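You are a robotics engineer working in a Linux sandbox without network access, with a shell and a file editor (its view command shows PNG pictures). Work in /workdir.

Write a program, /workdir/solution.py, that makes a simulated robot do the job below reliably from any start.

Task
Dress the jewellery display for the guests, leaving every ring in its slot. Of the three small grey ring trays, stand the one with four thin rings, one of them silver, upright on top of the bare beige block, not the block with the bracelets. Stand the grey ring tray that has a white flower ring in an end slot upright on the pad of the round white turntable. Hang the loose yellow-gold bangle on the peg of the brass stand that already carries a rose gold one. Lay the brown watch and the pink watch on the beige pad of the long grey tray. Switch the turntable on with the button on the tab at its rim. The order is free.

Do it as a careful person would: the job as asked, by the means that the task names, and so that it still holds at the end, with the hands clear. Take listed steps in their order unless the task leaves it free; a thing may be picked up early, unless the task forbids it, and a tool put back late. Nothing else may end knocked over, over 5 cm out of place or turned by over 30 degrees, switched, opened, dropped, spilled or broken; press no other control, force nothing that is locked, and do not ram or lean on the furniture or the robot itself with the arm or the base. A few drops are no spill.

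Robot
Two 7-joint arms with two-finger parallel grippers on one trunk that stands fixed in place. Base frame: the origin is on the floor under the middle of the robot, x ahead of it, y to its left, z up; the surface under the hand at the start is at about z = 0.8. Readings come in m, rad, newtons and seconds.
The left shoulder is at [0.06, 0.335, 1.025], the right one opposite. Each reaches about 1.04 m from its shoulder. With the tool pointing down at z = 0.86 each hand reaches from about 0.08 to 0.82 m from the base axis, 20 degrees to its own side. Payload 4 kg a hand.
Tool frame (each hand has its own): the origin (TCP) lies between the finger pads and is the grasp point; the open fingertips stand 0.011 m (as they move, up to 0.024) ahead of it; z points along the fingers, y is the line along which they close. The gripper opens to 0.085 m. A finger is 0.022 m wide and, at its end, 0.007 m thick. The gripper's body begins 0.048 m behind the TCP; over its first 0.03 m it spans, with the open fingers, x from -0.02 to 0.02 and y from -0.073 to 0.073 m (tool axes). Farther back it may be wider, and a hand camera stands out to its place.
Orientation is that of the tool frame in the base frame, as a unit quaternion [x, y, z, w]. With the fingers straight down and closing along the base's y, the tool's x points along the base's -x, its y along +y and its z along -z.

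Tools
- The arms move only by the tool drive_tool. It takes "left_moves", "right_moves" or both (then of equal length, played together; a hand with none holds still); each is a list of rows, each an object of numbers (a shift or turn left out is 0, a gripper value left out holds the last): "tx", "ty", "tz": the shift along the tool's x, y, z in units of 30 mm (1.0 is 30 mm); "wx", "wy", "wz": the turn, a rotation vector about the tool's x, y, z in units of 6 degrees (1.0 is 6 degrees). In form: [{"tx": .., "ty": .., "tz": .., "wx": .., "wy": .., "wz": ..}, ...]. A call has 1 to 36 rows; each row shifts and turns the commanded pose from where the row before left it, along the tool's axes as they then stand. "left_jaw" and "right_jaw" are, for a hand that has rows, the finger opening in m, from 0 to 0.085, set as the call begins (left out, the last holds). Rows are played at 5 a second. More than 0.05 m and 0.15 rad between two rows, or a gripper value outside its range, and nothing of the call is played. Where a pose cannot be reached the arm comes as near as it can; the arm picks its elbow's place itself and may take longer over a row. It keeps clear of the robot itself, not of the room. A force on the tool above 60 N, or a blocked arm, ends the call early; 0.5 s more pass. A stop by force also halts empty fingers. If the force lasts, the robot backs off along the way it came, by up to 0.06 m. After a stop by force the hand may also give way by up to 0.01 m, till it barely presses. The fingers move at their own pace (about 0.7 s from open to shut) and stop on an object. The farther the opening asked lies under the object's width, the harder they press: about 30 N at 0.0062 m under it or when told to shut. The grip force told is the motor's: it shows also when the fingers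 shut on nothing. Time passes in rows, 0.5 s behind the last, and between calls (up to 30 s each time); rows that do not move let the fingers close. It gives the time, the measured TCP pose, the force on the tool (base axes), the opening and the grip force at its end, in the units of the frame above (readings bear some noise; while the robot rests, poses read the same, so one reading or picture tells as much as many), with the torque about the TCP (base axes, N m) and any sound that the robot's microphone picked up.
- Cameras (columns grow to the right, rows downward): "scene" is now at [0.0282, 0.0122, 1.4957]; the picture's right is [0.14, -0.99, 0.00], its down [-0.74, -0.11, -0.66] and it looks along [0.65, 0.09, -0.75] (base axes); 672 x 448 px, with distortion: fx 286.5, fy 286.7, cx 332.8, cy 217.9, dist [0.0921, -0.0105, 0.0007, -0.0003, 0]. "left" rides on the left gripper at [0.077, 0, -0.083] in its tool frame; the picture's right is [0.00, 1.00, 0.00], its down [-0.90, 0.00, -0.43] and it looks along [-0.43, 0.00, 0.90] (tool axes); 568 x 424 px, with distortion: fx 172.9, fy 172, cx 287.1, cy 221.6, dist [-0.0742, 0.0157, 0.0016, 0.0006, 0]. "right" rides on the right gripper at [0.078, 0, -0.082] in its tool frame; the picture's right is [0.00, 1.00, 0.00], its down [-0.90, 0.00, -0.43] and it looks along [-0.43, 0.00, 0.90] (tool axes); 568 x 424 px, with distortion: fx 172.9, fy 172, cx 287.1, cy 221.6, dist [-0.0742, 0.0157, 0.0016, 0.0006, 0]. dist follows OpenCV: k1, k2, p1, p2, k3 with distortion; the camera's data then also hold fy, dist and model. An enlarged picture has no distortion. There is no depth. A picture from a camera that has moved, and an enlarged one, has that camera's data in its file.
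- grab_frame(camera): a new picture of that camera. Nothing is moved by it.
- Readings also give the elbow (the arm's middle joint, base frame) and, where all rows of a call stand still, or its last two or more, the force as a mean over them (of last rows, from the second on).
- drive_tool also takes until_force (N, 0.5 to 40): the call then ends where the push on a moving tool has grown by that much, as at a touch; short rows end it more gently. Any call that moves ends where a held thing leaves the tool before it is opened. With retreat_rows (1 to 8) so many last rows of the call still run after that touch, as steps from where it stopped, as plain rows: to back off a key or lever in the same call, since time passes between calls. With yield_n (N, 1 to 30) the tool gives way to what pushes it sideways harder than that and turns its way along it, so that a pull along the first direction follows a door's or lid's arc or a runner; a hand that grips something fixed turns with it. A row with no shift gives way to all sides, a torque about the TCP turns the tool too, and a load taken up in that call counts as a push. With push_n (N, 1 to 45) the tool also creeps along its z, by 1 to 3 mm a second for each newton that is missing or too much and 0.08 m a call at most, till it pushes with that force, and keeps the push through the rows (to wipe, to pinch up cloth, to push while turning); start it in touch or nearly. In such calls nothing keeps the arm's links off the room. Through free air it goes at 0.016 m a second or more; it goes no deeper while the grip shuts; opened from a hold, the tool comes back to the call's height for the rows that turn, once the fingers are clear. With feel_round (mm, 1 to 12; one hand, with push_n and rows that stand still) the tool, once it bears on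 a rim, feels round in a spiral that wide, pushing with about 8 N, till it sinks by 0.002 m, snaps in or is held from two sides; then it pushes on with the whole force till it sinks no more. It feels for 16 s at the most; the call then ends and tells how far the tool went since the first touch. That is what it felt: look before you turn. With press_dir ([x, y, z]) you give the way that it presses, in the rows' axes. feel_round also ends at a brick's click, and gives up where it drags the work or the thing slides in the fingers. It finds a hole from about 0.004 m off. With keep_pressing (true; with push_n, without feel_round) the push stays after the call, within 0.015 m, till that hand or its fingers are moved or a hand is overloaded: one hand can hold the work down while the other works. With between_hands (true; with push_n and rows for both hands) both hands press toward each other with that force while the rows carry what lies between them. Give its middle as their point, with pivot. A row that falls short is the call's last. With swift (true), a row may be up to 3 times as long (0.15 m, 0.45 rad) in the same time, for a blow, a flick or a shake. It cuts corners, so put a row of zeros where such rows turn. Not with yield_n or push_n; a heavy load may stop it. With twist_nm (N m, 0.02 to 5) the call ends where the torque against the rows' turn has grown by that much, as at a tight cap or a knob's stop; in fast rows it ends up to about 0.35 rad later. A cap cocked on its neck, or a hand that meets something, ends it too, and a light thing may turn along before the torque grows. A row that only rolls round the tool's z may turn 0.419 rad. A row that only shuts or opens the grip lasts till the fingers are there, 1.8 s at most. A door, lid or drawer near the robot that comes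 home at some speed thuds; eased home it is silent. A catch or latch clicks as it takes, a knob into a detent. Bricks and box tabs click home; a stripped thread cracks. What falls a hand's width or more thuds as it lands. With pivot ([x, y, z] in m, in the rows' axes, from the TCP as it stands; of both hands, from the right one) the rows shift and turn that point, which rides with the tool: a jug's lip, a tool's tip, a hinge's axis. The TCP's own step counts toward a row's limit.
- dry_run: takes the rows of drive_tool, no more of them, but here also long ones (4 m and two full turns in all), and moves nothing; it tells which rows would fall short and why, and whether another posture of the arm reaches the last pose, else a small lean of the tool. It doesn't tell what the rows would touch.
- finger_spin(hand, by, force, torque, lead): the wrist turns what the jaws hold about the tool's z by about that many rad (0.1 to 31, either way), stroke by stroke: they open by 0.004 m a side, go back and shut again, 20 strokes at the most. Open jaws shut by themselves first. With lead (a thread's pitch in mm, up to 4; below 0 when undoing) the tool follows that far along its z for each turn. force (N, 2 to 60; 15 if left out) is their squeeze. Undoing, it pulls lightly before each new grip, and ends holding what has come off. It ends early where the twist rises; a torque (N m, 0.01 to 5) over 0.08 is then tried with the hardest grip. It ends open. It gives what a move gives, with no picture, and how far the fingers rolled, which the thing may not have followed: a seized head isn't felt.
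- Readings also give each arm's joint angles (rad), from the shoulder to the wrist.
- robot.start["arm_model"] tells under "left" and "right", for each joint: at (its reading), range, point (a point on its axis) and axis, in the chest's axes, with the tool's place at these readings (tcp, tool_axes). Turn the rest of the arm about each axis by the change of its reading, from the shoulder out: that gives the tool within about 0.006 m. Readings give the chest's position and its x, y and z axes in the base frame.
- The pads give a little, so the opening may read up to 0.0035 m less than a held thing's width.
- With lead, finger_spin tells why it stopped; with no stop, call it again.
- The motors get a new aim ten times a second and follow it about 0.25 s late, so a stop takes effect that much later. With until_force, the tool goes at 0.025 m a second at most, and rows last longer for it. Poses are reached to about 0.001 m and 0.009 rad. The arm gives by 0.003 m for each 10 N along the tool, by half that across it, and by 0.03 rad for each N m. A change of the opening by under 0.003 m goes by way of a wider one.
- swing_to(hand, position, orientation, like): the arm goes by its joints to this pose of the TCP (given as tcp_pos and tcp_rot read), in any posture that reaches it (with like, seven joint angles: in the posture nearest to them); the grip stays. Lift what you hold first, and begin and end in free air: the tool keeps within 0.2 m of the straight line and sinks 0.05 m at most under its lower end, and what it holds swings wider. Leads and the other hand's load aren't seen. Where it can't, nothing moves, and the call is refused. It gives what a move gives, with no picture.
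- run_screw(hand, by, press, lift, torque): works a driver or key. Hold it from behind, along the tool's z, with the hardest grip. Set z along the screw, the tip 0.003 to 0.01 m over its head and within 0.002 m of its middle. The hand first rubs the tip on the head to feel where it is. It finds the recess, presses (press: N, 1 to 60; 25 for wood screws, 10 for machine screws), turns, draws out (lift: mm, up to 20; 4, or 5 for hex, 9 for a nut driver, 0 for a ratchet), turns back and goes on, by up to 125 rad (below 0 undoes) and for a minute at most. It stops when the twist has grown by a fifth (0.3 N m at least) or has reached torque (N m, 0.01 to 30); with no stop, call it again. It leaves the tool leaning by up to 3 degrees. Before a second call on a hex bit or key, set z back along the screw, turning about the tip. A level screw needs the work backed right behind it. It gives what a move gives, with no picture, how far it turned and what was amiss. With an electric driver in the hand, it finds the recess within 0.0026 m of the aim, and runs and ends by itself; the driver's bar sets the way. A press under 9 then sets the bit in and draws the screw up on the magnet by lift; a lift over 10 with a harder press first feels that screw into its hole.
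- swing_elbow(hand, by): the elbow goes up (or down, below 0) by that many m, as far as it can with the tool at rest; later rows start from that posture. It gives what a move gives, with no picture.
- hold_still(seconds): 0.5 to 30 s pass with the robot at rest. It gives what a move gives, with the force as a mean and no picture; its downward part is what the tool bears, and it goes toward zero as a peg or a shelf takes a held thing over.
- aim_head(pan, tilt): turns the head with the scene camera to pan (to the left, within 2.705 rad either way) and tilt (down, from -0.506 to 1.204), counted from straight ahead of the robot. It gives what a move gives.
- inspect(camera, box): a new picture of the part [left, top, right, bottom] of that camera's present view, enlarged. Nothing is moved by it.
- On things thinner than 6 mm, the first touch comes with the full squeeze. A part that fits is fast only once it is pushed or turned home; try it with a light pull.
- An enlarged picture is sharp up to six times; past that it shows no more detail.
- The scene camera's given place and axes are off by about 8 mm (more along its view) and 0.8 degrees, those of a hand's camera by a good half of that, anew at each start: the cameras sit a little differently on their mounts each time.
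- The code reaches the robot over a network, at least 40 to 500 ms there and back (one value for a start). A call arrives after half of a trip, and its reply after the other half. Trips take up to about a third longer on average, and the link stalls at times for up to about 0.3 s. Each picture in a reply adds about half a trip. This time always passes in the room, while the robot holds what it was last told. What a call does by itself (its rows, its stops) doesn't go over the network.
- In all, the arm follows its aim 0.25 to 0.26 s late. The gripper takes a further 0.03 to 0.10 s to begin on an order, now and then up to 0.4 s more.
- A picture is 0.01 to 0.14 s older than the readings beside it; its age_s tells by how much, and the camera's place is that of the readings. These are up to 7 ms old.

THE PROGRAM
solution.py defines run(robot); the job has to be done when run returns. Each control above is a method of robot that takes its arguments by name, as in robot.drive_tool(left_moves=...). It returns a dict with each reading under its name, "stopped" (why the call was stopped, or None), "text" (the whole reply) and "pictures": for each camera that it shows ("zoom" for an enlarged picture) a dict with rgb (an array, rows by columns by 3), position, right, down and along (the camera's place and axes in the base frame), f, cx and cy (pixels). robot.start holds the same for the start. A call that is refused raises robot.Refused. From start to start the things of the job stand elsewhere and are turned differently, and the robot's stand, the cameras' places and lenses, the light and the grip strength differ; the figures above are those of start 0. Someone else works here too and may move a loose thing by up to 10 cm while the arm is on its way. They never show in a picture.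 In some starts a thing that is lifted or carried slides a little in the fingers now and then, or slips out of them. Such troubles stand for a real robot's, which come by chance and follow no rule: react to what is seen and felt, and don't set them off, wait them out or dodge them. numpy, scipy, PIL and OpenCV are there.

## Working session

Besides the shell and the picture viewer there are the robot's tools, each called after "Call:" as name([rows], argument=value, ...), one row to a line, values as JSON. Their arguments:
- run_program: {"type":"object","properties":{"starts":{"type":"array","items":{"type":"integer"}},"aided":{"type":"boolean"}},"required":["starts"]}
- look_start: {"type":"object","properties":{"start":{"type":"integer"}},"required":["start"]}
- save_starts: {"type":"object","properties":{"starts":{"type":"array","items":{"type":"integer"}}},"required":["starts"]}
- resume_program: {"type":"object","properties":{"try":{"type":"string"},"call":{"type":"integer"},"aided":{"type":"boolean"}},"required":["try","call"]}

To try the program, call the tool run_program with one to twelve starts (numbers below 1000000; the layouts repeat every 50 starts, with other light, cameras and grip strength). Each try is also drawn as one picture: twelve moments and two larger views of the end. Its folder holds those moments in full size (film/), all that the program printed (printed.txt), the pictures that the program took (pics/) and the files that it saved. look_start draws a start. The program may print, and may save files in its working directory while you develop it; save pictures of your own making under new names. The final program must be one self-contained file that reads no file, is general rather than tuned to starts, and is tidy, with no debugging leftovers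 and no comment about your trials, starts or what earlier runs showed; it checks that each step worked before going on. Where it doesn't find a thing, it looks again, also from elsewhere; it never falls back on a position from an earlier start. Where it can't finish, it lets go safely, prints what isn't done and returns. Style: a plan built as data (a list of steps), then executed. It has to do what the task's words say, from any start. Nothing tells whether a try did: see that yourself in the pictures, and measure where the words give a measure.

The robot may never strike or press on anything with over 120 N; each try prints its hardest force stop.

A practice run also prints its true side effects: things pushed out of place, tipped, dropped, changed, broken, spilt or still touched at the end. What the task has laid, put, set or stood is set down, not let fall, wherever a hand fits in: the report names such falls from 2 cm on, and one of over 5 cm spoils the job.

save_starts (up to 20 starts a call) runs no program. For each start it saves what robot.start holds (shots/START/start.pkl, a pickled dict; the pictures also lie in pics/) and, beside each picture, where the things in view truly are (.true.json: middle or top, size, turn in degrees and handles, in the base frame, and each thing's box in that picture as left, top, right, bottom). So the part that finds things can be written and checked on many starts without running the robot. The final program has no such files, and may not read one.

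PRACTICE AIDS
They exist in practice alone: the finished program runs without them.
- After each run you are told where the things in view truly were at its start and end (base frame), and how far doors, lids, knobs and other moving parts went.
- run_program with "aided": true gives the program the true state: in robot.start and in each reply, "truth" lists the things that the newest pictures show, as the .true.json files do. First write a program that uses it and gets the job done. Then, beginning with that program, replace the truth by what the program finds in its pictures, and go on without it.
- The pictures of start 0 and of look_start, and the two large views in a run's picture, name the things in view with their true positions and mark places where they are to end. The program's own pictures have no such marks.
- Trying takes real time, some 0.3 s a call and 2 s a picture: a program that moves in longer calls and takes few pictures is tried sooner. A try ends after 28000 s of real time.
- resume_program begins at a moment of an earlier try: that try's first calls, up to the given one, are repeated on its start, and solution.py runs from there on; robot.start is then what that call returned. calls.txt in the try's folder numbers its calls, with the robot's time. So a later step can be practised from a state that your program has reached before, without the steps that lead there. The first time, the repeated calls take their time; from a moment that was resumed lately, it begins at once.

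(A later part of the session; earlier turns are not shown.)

View /workdir/view/a.png

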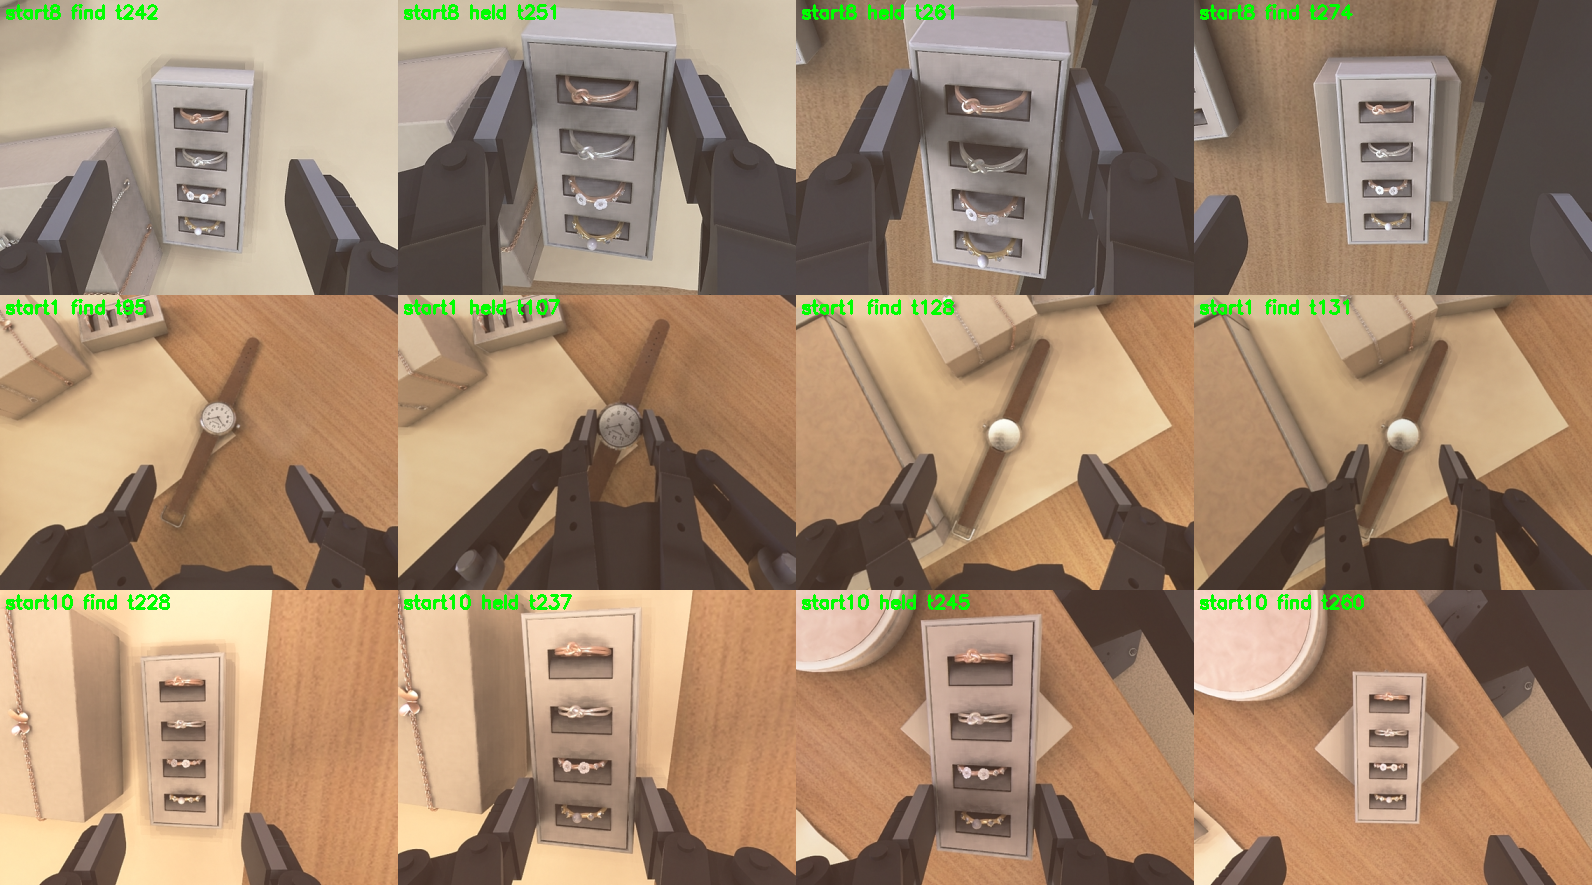

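```bash
cd /workdir && ls -la src dev && cat src/a_head.py src/b_geom.py src/c_things.py
```

```text
dev:
total 84
drwxr-xr-x  2 agent agent 4096 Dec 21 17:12 .
drwxr-xr-x 10 agent agent 4096 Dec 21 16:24 ..
-rw-r--r--  1 agent agent 2077 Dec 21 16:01 base0.py
-rw-r--r--  1 agent agent 2398 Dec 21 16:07 base1.py
-rwxr-xr-x  1 agent agent  357 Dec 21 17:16 build.sh
-rw-r--r--  1 agent agent  640 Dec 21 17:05 data.py
-rw-r--r--  1 agent agent 2033 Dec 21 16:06 kin0.py
-rw-r--r--  1 agent agent 6508 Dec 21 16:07 lib0.py
-rw-r--r--  1 agent agent 3208 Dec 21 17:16 log.py
-rw-r--r--  1 agent agent  717 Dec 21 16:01 mont.py
-rw-r--r--  1 agent agent 1785 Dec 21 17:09 rect.py
-rw-r--r--  1 agent agent 2883 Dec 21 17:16 stub.py
-rw-r--r--  1 agent agent 1255 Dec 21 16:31 t2.py
-rw-r--r--  1 agent agent 1041 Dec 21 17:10 t3.py
-rw-r--r--  1 agent agent 2918 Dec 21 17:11 t4.py
-rw-r--r--  1 agent agent 1169 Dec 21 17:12 t5.py
-rw-r--r--  1 agent agent 1231 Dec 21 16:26 test_plan.py
-rw-r--r--  1 agent agent 2497 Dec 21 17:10 truemount.py
-rw-r--r--  1 agent agent 1667 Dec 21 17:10 truth.py
-rw-r--r--  1 agent agent 1294 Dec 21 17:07 vt.py

src:
total 76
drwxr-xr-x  2 agent agent  4096 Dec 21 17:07 .
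drwxr-xr-x 10 agent agent  4096 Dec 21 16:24 ..
-rw-r--r--  1 agent agent   962 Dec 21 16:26 a_head.py
-rw-r--r--  1 agent agent  5609 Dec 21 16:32 b_geom.py
-rw-r--r--  1 agent agent  2477 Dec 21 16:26 c_things.py
-rw-r--r--  1 agent agent  4834 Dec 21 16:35 d_arm.py
-rw-r--r--  1 agent agent  9819 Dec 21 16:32 e_plan.py
-rw-r--r--  1 agent agent  6196 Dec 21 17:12 f_view.py
-rw-r--r--  1 agent agent  9796 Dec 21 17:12 g_edges.py
-rw-r--r--  1 agent agent 10313 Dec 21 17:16 k_job.py
"""Dresses the jewellery display: two ring trays, a bangle, two watches and the turntable's switch.

Poses are 4 x 4 matrices in the base frame. A thing's own frame lies in the middle of its
footprint, with z up and x along its long side (toward the tab or the peg's tip, if it has one).
"""
import functools
import itertools
import math
from collections import namedtuple

import cv2
import numpy as np
from scipy import ndimage, optimize
from scipy.spatial.transform import Rotation

Step = namedtuple("Step", "action thing target")

PLAN = [
    Step("lay", "brown watch", "long tray"),
    Step("lay", "pink watch", "long tray"),
    Step("hang", "gold bangle", "brass stand"),
    Step("stand", "thin ring tray", "bare block"),
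    Step("stand", "flower ring tray", "turntable"),
    Step("switch on", "turntable", None),
]

TABLE = 0.8
SIDE = {"left": 1, "right": -1}
OPEN = 0.085


class Trouble(Exception):
    """Something did not go as it should."""


# ---------------------------------------------------------------------------------- geometry

def shifted(x=0.0, y=0.0, z=0.0):
    pose = np.eye(4)
    pose[:3, 3] = x, y, z
    return pose


def turned(axis, degrees):
    pose = np.eye(4)
    i, j = {"x": (1, 2), "y": (2, 0), "z": (0, 1)}[axis]
    pose[i, i] = pose[j, j] = math.cos(math.radians(degrees))
    pose[j, i] = math.sin(math.radians(degrees))
    pose[i, j] = -pose[j, i]
    return pose


def posed(position, rotation):
    pose = shifted(*position)
    pose[:3, :3] = rotation.as_matrix()
    return pose


def inverse(pose):
    return np.linalg.inv(pose)


def carried(poses, points):
    """Where points of a frame lie when it has this pose (or each of these poses)."""
    return points @ np.swapaxes(poses[..., :3, :3], -1, -2) + poses[..., None, :3, 3]


def unit(vectors):
    return vectors / (np.linalg.norm(vectors, axis=-1, keepdims=True) + 1e-12)


def apart(a, b):
    return float(np.linalg.norm(a[:3, 3] - b[:3, 3]))


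def heading(pose):
    return math.degrees(math.atan2(pose[1, 0], pose[0, 0]))


def wrapped(degrees, period=360):
    return (degrees + period / 2) % period - period / 2


DOWN = turned("y", 180)


def tilt_and_yaw(tool):
    """A tool's orientation as a yaw about the vertical, followed by a tilt (a rotation vector)."""
    tilt = unit(np.cross([0, 0, -1], tool[:3, 2])) * math.acos(np.clip(-tool[2, 2], -1, 1))
    return tilt, math.radians(heading(posed((0, 0, 0), Rotation.from_rotvec(-tilt)) @ tool @ DOWN))


def line(start, goal, step=0.04, turn=0.13, winding=0):
    """Tool poses on the straight way from start (left out) to goal, with extra full turns of yaw."""
    (tilt0, yaw0), (tilt1, yaw1) = tilt_and_yaw(start), tilt_and_yaw(goal)
    spin = wrapped(yaw1 - yaw0, 2 * math.pi) + 2 * math.pi * winding
    count = math.ceil(max(apart(start, goal) / step, (abs(spin) + np.linalg.norm(tilt1 - tilt0)) / turn, 1))
    share = np.arange(1, count + 1)[:, None] / count
    poses = np.tile(np.eye(4), (count, 1, 1))
    poses[:, :3, :3] = (Rotation.from_rotvec(tilt0 + share * (tilt1 - tilt0))
                        * Rotation.from_rotvec((yaw0 + share * spin) * [0, 0, 1])).as_matrix() @ DOWN[:3, :3]
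    poses[:, :3, 3] = start[:3, 3] + share * (goal[:3, 3] - start[:3, 3])
    return poses


def through(poses, **pace):
    return np.concatenate([line(a, b, **pace) for a, b in zip(poses, poses[1:])])


class Solid(namedtuple("Solid", "length width top bottom x y rounding", defaults=(0, 0, 0, 0))):
    """An upright box with rounded corners, in the frame of the thing that it is part of."""

    def distance(self, points):
        side = np.abs(points[..., :2] - (self.x, self.y)) - (self.length / 2, self.width / 2) + self.rounding
        side = np.linalg.norm(np.maximum(side, 0), axis=-1) + np.minimum(side.max(-1), 0) - self.rounding
        rise = np.maximum(points[..., 2] - self.top, self.bottom - points[..., 2])
        return np.hypot(np.maximum(side, 0), np.maximum(rise, 0)) + np.minimum(np.maximum(side, rise), 0)

    def hides(self, eye, points, margin):
        """Which of the points it hides from the eye, when it is grown by the margin."""
        middle = np.array([self.x, self.y, (self.top + self.bottom) / 2])
        half = np.array([self.length, self.width, self.top - self.bottom]) / 2 + margin
        rays = points - eye + 1e-12
        a, b = (middle - half - eye) / rays, (middle + half - eye) / rays
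        enter, leave = np.minimum(a, b).max(1), np.maximum(a, b).min(1)
        return (enter < leave) & (enter > 0) & (enter < 1)

    def skin(self, spacing):
        """Points on the surface."""
        spans = ((self.x - self.length / 2, self.length), (self.y - self.width / 2, self.width),
                 (self.bottom, self.top - self.bottom))
        axes = [np.linspace(low, low + size, math.ceil(size / spacing) + 1) for low, size in spans]
        points = np.stack(np.meshgrid(*axes), -1).reshape(-1, 3)
        if self.rounding:
            core = np.array([self.length, self.width]) / 2 - self.rounding
            nearest = np.clip(points[:, :2], (self.x, self.y) - core, (self.x, self.y) + core)
            outward = points[:, :2] - nearest
            points[:, :2] = nearest + unit(outward) * np.minimum(np.linalg.norm(outward, axis=1), self.rounding)[:, None]
        return points[self.distance(points) > -1e-4]


def cylinder(diameter, top, bottom=0.0, x=0.0):
    return Solid(diameter, diameter, top, bottom, x, 0.0, diameter / 2)


def fingertip(gap):
    """How far the fingertips stand ahead of the TCP; they swing forward as they close."""
    return math.sqrt(0.0567 ** 2 - (gap / 2 - 0.0055) ** 2) - 0.0322


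def gripper_solids(gap):
    """The fingers and the palm, in the tool frame."""
    tip = fingertip(gap)
    layers = [(0.022, 0.008, 0.0, 0.018), (0.024, 0.015, 0.018, 0.030),
              (0.027, 0.022, 0.030, 0.042), (0.039, 0.032, 0.042, 0.060)]
    return [Solid(width, thick, tip - near, tip - far, 0, side * (gap + thick) / 2)
            for width, thick, near, far in layers for side in (1, -1)] + [Solid(0.04, 0.122 + 0.28 * gap, -0.048, -0.095)]


@functools.lru_cache(64)
def hand_skin(gap):
    """Points on the gripper, its body, its camera and the wrist, in the tool frame."""
    return np.concatenate([solid.skin(0.01) for solid in gripper_solids(gap)]
                          + [Solid(0.076, 0.09, -0.078, -0.14, 0, 0, 0.03).skin(0.015),
                             Solid(0.06, 0.095, -0.075, -0.145, 0.065).skin(0.015),
                             cylinder(0.1, -0.14, -0.36).skin(0.03)])


# ------------------------------------------------------------------------ the things' shapes

PEG_HEIGHT, PEG_TIP, PEG_RADIUS, POST, ROSE_BANGLE = 0.148, 0.06, 0.004, -0.03, -0.012
BANGLE_RADII, BANGLE_HEIGHT, BANGLE_BAND = (0.0325, 0.0275), 0.006, 0.003
BUTTON = (0.0806, 0.0, 0.017)
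TOP = {"bare block": 0.052, "turntable": 0.034, "long tray": 0.031}

SOLIDS = {
    "ring tray": [Solid(0.098, 0.045, 0.021), Solid(0.078, 0.022, 0.032, 0.021)],
    "watch": [cylinder(0.04, 0.0105), Solid(0.235, 0.02, 0.006)],
    "gold bangle": [Solid(0.065, 0.055, BANGLE_HEIGHT, rounding=0.027)],
    "bare block": [Solid(0.073, 0.073, TOP["bare block"])],
    "bracelet block": [Solid(0.1, 0.097, 0.055)],
    "plinth": [Solid(0.13, 0.092, 0.021)],
    "long tray": [Solid(0.274, 0.118, TOP["long tray"]),
                  Solid(0.015, 0.12, 0.034, x=0.13), Solid(0.015, 0.12, 0.034, x=-0.13)],
    "turntable": [cylinder(0.136, TOP["turntable"]), Solid(0.03, 0.03, BUTTON[2], x=0.077)],
    "brass stand": [cylinder(0.1, 0.008), cylinder(0.01, 0.155, x=POST),
                    Solid(PEG_TIP - POST, 2 * PEG_RADIUS, PEG_HEIGHT + PEG_RADIUS, PEG_HEIGHT - PEG_RADIUS,
                          (PEG_TIP + POST) / 2),
                    Solid(0.006, 0.036, 0.155, 0.089, ROSE_BANGLE), Solid(0.006, 0.063, 0.144, 0.1, ROSE_BANGLE)],
}


def kind_of(name):
    return next(kind for kind in SOLIDS if kind in name)


def oval(radii, z, count=48):
    angles = np.arange(count) * 2 * math.pi / count
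    return np.stack([radii[0] * np.cos(angles), radii[1] * np.sin(angles), np.full(count, z)], 1)


@functools.lru_cache(None)
def skin_of(name):
    if name == "gold bangle":
        inside = np.subtract(BANGLE_RADII, BANGLE_BAND)
        return np.concatenate([oval(radii, z) for radii in (BANGLE_RADII, inside) for z in (0, BANGLE_HEIGHT)])
    return np.concatenate([solid.skin(0.012) for solid in SOLIDS[kind_of(name)]])


def clearance(points, places, without=()):
    """The least distance from these points to the things, whose poses are given by name."""
    points = points.reshape(-1, 3)
    points = points[points[:, 2] < TABLE + 0.21]
    least = 0.05
    for name, place in places.items():
        near = points[np.abs(points[:, :2] - place[:2, 3]).max(1) < 0.2]
        if name not in without and len(near):
            near = carried(inverse(place), near)
            least = min(least, *(solid.distance(near).min() for solid in SOLIDS[kind_of(name)]))
    return least
```

```bash
cd /workdir && cat src/d_arm.py src/e_plan.py
```

```text
# ---------------------------------------------------------------------------------- the arms

class Arm:
    """One arm with its gripper: what it reads, what it can reach, and its moves."""

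    ELBOW_OUT = math.radians(35)

    def __init__(self, robot, readings, hand):
        self.robot, self.readings, self.hand, self.side = robot, readings, hand, SIDE[hand]
        model = robot.start["arm_model"][hand]
        joints = np.array(model["point"])
        self.shoulder = robot.start["chest position"] + joints[1] @ np.array(robot.start["chest axes"])
        self.upper_arm, self.forearm, self.wrist = np.linalg.norm(
            [joints[3] - joints[1], joints[5] - joints[3], model["tcp"] - joints[5]], axis=1)

    @property
    def tool(self):
        return posed(self.read("tcp_pos"), Rotation.from_quat(self.read("tcp_rot")))

    @property
    def gap(self):
        return self.read("finger_gap")

    def read(self, name):
        return self.readings[f"{self.hand}_{name}"]

    def posture(self, tools):
        """With the elbow up and a little out: the stretch, the wrist's bend and the wrist's roll."""
        fingers = tools[..., :3, 2]
        reach = tools[..., :3, 3] - self.wrist * fingers - self.shoulder
        stretch = np.linalg.norm(reach, axis=-1, keepdims=True)
        ahead = reach / stretch
        left = unit(np.cross([0, 0, 1], ahead))
        bulge = math.cos(self.ELBOW_OUT) * np.cross(ahead, left) + self.side * math.sin(self.ELBOW_OUT) * left
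        along = (stretch ** 2 + self.upper_arm ** 2 - self.forearm ** 2) / (2 * stretch)
        elbow = along * ahead + np.sqrt(np.maximum(self.upper_arm ** 2 - along ** 2, 0)) * bulge
        forearm = unit(reach - elbow)
        hinge = np.cross(forearm, fingers)
        roll = np.arctan2((hinge * tools[..., :3, 0]).sum(-1), -(hinge * tools[..., :3, 1]).sum(-1))
        return stretch[..., 0], np.arccos(np.clip((forearm * fingers).sum(-1), -1, 1)), -self.side * roll

    def reaches(self, tools):
        stretch, bend, roll = self.posture(tools)
        return ((0.27 < stretch) & (stretch < self.upper_arm + self.forearm - 0.009)
                & (0.35 < bend) & (bend < 1.98) & (np.abs(roll) < 2.95))

    def can_follow(self, path):
        """Whether every pose is in reach and the wrist's roll stays off its stop between them."""
        return bool(self.reaches(path).all() and (np.abs(np.diff(self.posture(path)[2])) < 1).all())

    def rows(self, path):
        steps = inverse(np.concatenate([[self.tool], path[:-1]])) @ path
        numbers = np.hstack([steps[:, :3, 3] / 0.03, Rotation.from_matrix(steps[:, :3, :3]).as_rotvec(degrees=True) / 6])
        return [dict(zip(("tx", "ty", "tz", "wx", "wy", "wz"), row)) for row in numbers.tolist()]

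    def rehearse(self, path):
        """Whether the robot itself finds the path in reach from where the tool is."""
        few = path[np.unique(np.linspace(0, len(path) - 1, 36).round().astype(int))]
        try:
            return "fall short" not in self.robot.dry_run(**{f"{self.hand}_moves": self.rows(few)})["text"]
        except self.robot.Refused:
            return False

    def drive(self, rows, gap=None, **options):
        if gap is not None:
            options[f"{self.hand}_jaw"] = float(np.clip(gap, 0, OPEN))
        reply = self.robot.drive_tool(**{f"{self.hand}_moves": rows}, **options)
        self.readings.update(reply)
        return not reply["stopped"]

    def follow(self, path, **options):
        """Moves along the path; False if something stopped the arm."""
        rows = self.rows(np.asarray(path))
        size = math.ceil(len(rows) / math.ceil(len(rows) / 36))
        return all(self.drive(rows[i:i + size], **options) for i in range(0, len(rows), size))

    def move(self, goal, step=0.02, **options):
        return self.follow(line(self.tool, goal, step, 0.1), **options)

    def feel_to(self, goal, step=0.004, force=3.0):
        """Moves slowly; False if it touched something on the way."""
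        return self.move(goal, step, until_force=force)

    def settle(self, goal):
        """Creeps to a pose close by and takes out what error is left; False if it touched something."""
        free = self.feel_to(goal, 0.0012, 2.0)
        if free and apart(self.tool, goal) > 0.0009:
            free = self.feel_to(goal, 0.0007, 2.0)
        return free

    def escape(self, goal):
        """Goes by the joints to a high pose, when no straight route leads there."""
        self.move(shifted(z=max(0.0, 1.03 - self.tool[2, 3])) @ self.tool)
        self.readings.update(self.robot.swing_to(hand=self.hand, position=goal[:3, 3].tolist(),
                                                 orientation=Rotation.from_matrix(goal[:3, :3]).as_quat().tolist()))

    def set_gap(self, gap):
        self.drive([{"tx": 0.0}] * 4, gap)


# --------------------------------------------------------- grips, ways to put down, and routes

Grip = namedtuple("Grip", "cost tool held width opening")
Way = namedtuple("Way", "cost poses")
Choice = namedtuple("Choice", "arm grip way")


def pinch(width, height, bite, yaw, lean, tilt=0.0, along=0.0):
    """The tool's pose in a thing's frame for a grip across it, with the lowest fingertip corner at this height.

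    The tool leans about its closing line (camera up if positive) and tilts that line. The grip
    point is where the fingertips' edge has risen by the bite, or else the middle of that edge.
    """
    tool = turned("z", yaw) @ turned("x", tilt) @ DOWN @ turned("y", lean)
    tip = fingertip(width)
    offset = max(0.0, 0.011 - bite / (abs(math.sin(math.radians(lean))) + 1e-9))
    point = carried(tool, np.array([[-math.copysign(offset, lean), 0, tip]]))[0]
    corners = np.array([[x, y, tip] for x in (-0.011, 0.011) for y in (-width / 2 - 0.012, width / 2 + 0.012)])
    return shifted(along - point[0], -point[1], height - carried(tool, corners)[:, 2].min()) @ tool


def tray_grips():
    for flip, lean, tilt, along, room in itertools.product(
            (0, 180), range(-30, 41, 10), (0, 5, -5, 10, -10), (0, 0.013, -0.013, 0.026, -0.026), (0.016, 0.008)):
        cost = abs(lean - 2) + 6 * abs(tilt) + 1200 * abs(along) + 2500 * (0.016 - room)
        yield Grip(cost, pinch(0.045, 0.004, 0.008, flip, lean, tilt, along),
                   pinch(0.045, 0.004, 0.008, flip, lean, 0, along), 0.045, 0.045 + room)


def watch_grips():
    for flip, skew, lean, room in itertools.product((0, 180), range(-24, 25, 12), range(-30, 41, 10), (0.016, 0.008)):
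        tool = pinch(0.04, 0.0017, 0.002, flip + skew, lean)
        yield Grip(abs(lean - 2) + abs(skew) + 2500 * (0.016 - room), tool, tool, 0.04, 0.04 + room)


def bangle_grips():
    for quarter, skew, lean in itertools.product(range(4), (0, 12, -12), (50, 40, 30, 20, 0)):
        width = 2 * BANGLE_RADII[1 - quarter % 2]
        tool = pinch(width, 0.0008, 0.0015, 90 * quarter + skew, lean)
        yield Grip(abs(lean - 42) + 2 * abs(skew) + 15 * (quarter % 2), tool, tool, width, width + 0.012)


@functools.lru_cache(None)
def grips_for(kind):
    return list({"ring tray": tray_grips, "watch": watch_grips, "gold bangle": bangle_grips}[kind]())


def from_above(cost, pose):
    return Way(cost, np.array([shifted(z=0.035) @ pose, shifted(z=0.01) @ pose, pose]))


def ways_to_stand(target, place):
    """Upright in the middle of the target's top."""
    return [from_above(0, place @ shifted(z=TOP[target] + 0.0005) @ turned("z", yaw)) for yaw in range(0, 360, 45)]


def ways_to_lay(target, place):
    """Lengthwise in one of two lanes of the pad, the far one first; rolled a little if the reach needs it."""
    far = math.copysign(1, place[0, 1])
    return [from_above(cost + 7 * abs(roll),
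                       place @ shifted(0, far * lane, TOP[target] + 0.001 + 0.031 * math.sin(math.radians(abs(roll))))
                       @ turned("x", roll) @ turned("z", flip))
            for (lane, cost), roll, flip in itertools.product(
                ((0.027, 0), (0.021, 20), (-0.03, 400), (-0.035, 420)), range(-24, 25, 4), (0, 180))]


@functools.lru_cache(None)
def ways_onto_peg():
    """In the stand's frame: before the peg's tip, along the peg, and down until the bangle nearly hangs."""
    ways = []
    for side, swing, slant, roll in itertools.product((0, 180), (0, 15, -15), range(-40, 41, 10), np.arange(0, 360, 22.5)):
        ring = turned("z", side + swing) @ turned("y", 90 + slant) @ turned("z", roll) @ shifted(z=-BANGLE_HEIGHT / 2)
        points = carried(ring, skin_of("gold bangle"))
        crest = points[(np.abs(points[:, 1]) < PEG_RADIUS + 0.001) & (points[:, 2] > 0)]
        x = max(0.023 - crest[:, 0].mean() / 2, ROSE_BANGLE + 0.011 - points[:, 0].min())
        sag = crest[:, 2].min() - PEG_RADIUS - 0.002
        for short in (0, 0.005, 0.01) if x + crest[:, 0].mean() < PEG_TIP - 0.024 else ():
            stops = ((PEG_TIP + 0.012 - points[:, 0].min(), 0), (x, 0), (x, sag - short))
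            ways.append(Way(1.5 * abs(slant) + 1.5 * abs(swing) + 6000 * short,
                            np.array([shifted(along, 0, PEG_HEIGHT - down) @ ring for along, down in stops])))
    return ways


def ways_to_hang(target, place):
    return [Way(way.cost, place @ way.poses) for way in ways_onto_peg()]


WAYS = {"stand": ways_to_stand, "lay": ways_to_lay, "hang": ways_to_hang}


def backed_off(tool):
    """Where the tool waits before a grip and goes after letting go."""
    return shifted(z=0.015) @ tool @ shifted(z=-0.035)


def awkwardness(arm, tools):
    """A cost for tool poses that lean, tilt their closing line or strain the arm."""
    stretch, bend, roll = arm.posture(tools)
    lean = np.degrees(np.arccos(np.clip(-tools[..., 2, 2], -1, 1)))
    return (0.5 * lean + 2 * np.maximum(lean - 45, 0) + 40 * np.abs(tools[..., 2, 1])
            + 600 * np.maximum(stretch - 0.68, 0) + 40 * np.maximum(np.abs(roll) - 2.2, 0)
            + 80 * np.maximum(0.7 - bend, 0) + 40 * stretch + 300 * np.maximum(-arm.side * tools[..., 1, 3] - 0.1, 0))


class Planner:
    """Finds grips, ways and routes that are in reach and clear of the things where they were last seen."""

    def __init__(self, places):
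        self.places = places

    def hand_fits(self, tools, gap, margin, without=()):
        skin = hand_skin(round(gap, 3))
        points = carried(tools, skin)
        return (points[..., skin[:, 2] < -0.045, 2].min() > TABLE + 0.03
                and clearance(points, self.places, without) > margin)

    def grip_fits(self, thing, grip):
        tool = self.places[thing] @ grip.tool
        return self.hand_fits(line(backed_off(tool), tool, 0.015), grip.opening, 0.004, [thing])

    def has_room(self, step, way):
        return clearance(carried(way.poses, skin_of(step.thing)), self.places, [step.thing, step.target]) > 0.005

    def way_fits(self, step, grip, way):
        tools = way.poses @ grip.held
        skip = [step.thing] if step.action == "hang" else [step.thing, step.target]
        return (self.hand_fits(line(backed_off(tools[-1]), tools[-1], 0.015), grip.width + 0.007, 0.004, skip)
                and self.hand_fits(through(tools, step=0.015), grip.width, 0.004, skip))

    def route(self, arm, start, goal, gap, thing=None, held=None):
        """Tool poses from start to goal over the things, or None. A load travels low, an empty hand high."""
        skin, frame, pace = hand_skin(round(gap, 3)), np.eye(4), {}
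        if thing:
            skin = np.concatenate([skin, carried(inverse(held), skin_of(thing))])
            pace = {"step": 0.025, "turn": 0.1}
            if thing != "gold bangle":
                frame = DOWN @ held
        for floor in (0.04, 0.07, 0.1, 0.13, 0.175) if thing else (0.18, 0.13, 0.1, 0.07):
            ends = [shifted(z=max(0.0, TABLE + floor - carried(end, skin)[:, 2].min())) @ end for end in (start, goal)]
            a, b = ends @ inverse(frame)
            turn_first, turn_last = b.copy(), a.copy()
            turn_first[:3, 3], turn_last[:3, 3] = a[:3, 3], b[:3, 3]
            for winding, (c, d) in itertools.product((0, 1, -1), ((a, b), (a, turn_first), (turn_last, b))):
                legs = [line(a, c, **pace), line(c, d, winding=winding, **pace), line(d, b, **pace)]
                middle = np.concatenate(legs) @ frame
                path = np.concatenate([line(start, ends[0], **pace), middle, line(ends[1], goal, **pace)])
                if not arm.can_follow(path):
                    continue
                points = carried(middle, skin)
                if (points[..., 2].min() > TABLE + floor - 0.015 and clearance(points, self.places, [thing]) > 0.014
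                        and clearance(carried(path, skin), self.places, [thing]) > 0.002):
                    return path
        return None

    def choices(self, step, arms, grips, holding=False):
        """Arms, grips and ways that can do the step, the easiest first."""
        ways = [way for way in WAYS[step.action](step.target, self.places[step.target]) if self.has_room(step, way)]
        if not ways:
            return
        puts = np.array([way.poses for way in ways])[None, :, [0, -1]] @ np.array([g.held for g in grips])[:, None, None]
        costs = []
        for arm in arms:
            picks = np.array([arm.tool if holding else self.places[step.thing] @ grip.tool for grip in grips])
            cost = np.add.outer([grip.cost for grip in grips], [way.cost for way in ways])
            cost = cost + awkwardness(arm, picks)[:, None] + awkwardness(arm, puts).mean(-1)
            cost += 8 * np.abs(arm.posture(picks)[2][:, None] - arm.posture(puts[:, :, 0])[2])
            cost[~arm.reaches(puts).all(-1)] = np.inf
            if not holding:
                cost[~(arm.reaches(picks) & arm.reaches(shifted(z=0.05) @ picks))] = np.inf
            costs.append(cost)
        costs = np.array(costs)
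        grip_fits = functools.lru_cache(None)(lambda g: holding or self.grip_fits(step.thing, grips[g]))
        tries = 0
        for a, g, w in zip(*np.unravel_index(np.argsort(costs, axis=None), costs.shape)):
            if np.isinf(costs[a, g, w]) or tries > 3000:
                return
            if not grip_fits(g):
                continue
            tries += 1
            arm, grip, way = arms[a], grips[g], ways[w]
            start = arm.tool if holding else shifted(z=0.03) @ self.places[step.thing] @ grip.tool
            if (self.way_fits(step, grip, way) and arm.reaches(backed_off(puts[g, w, -1]))
                    and self.route(arm, start, puts[g, w, 0], grip.width, step.thing, grip.held) is not None):
                yield Choice(arm, grip, way)
```

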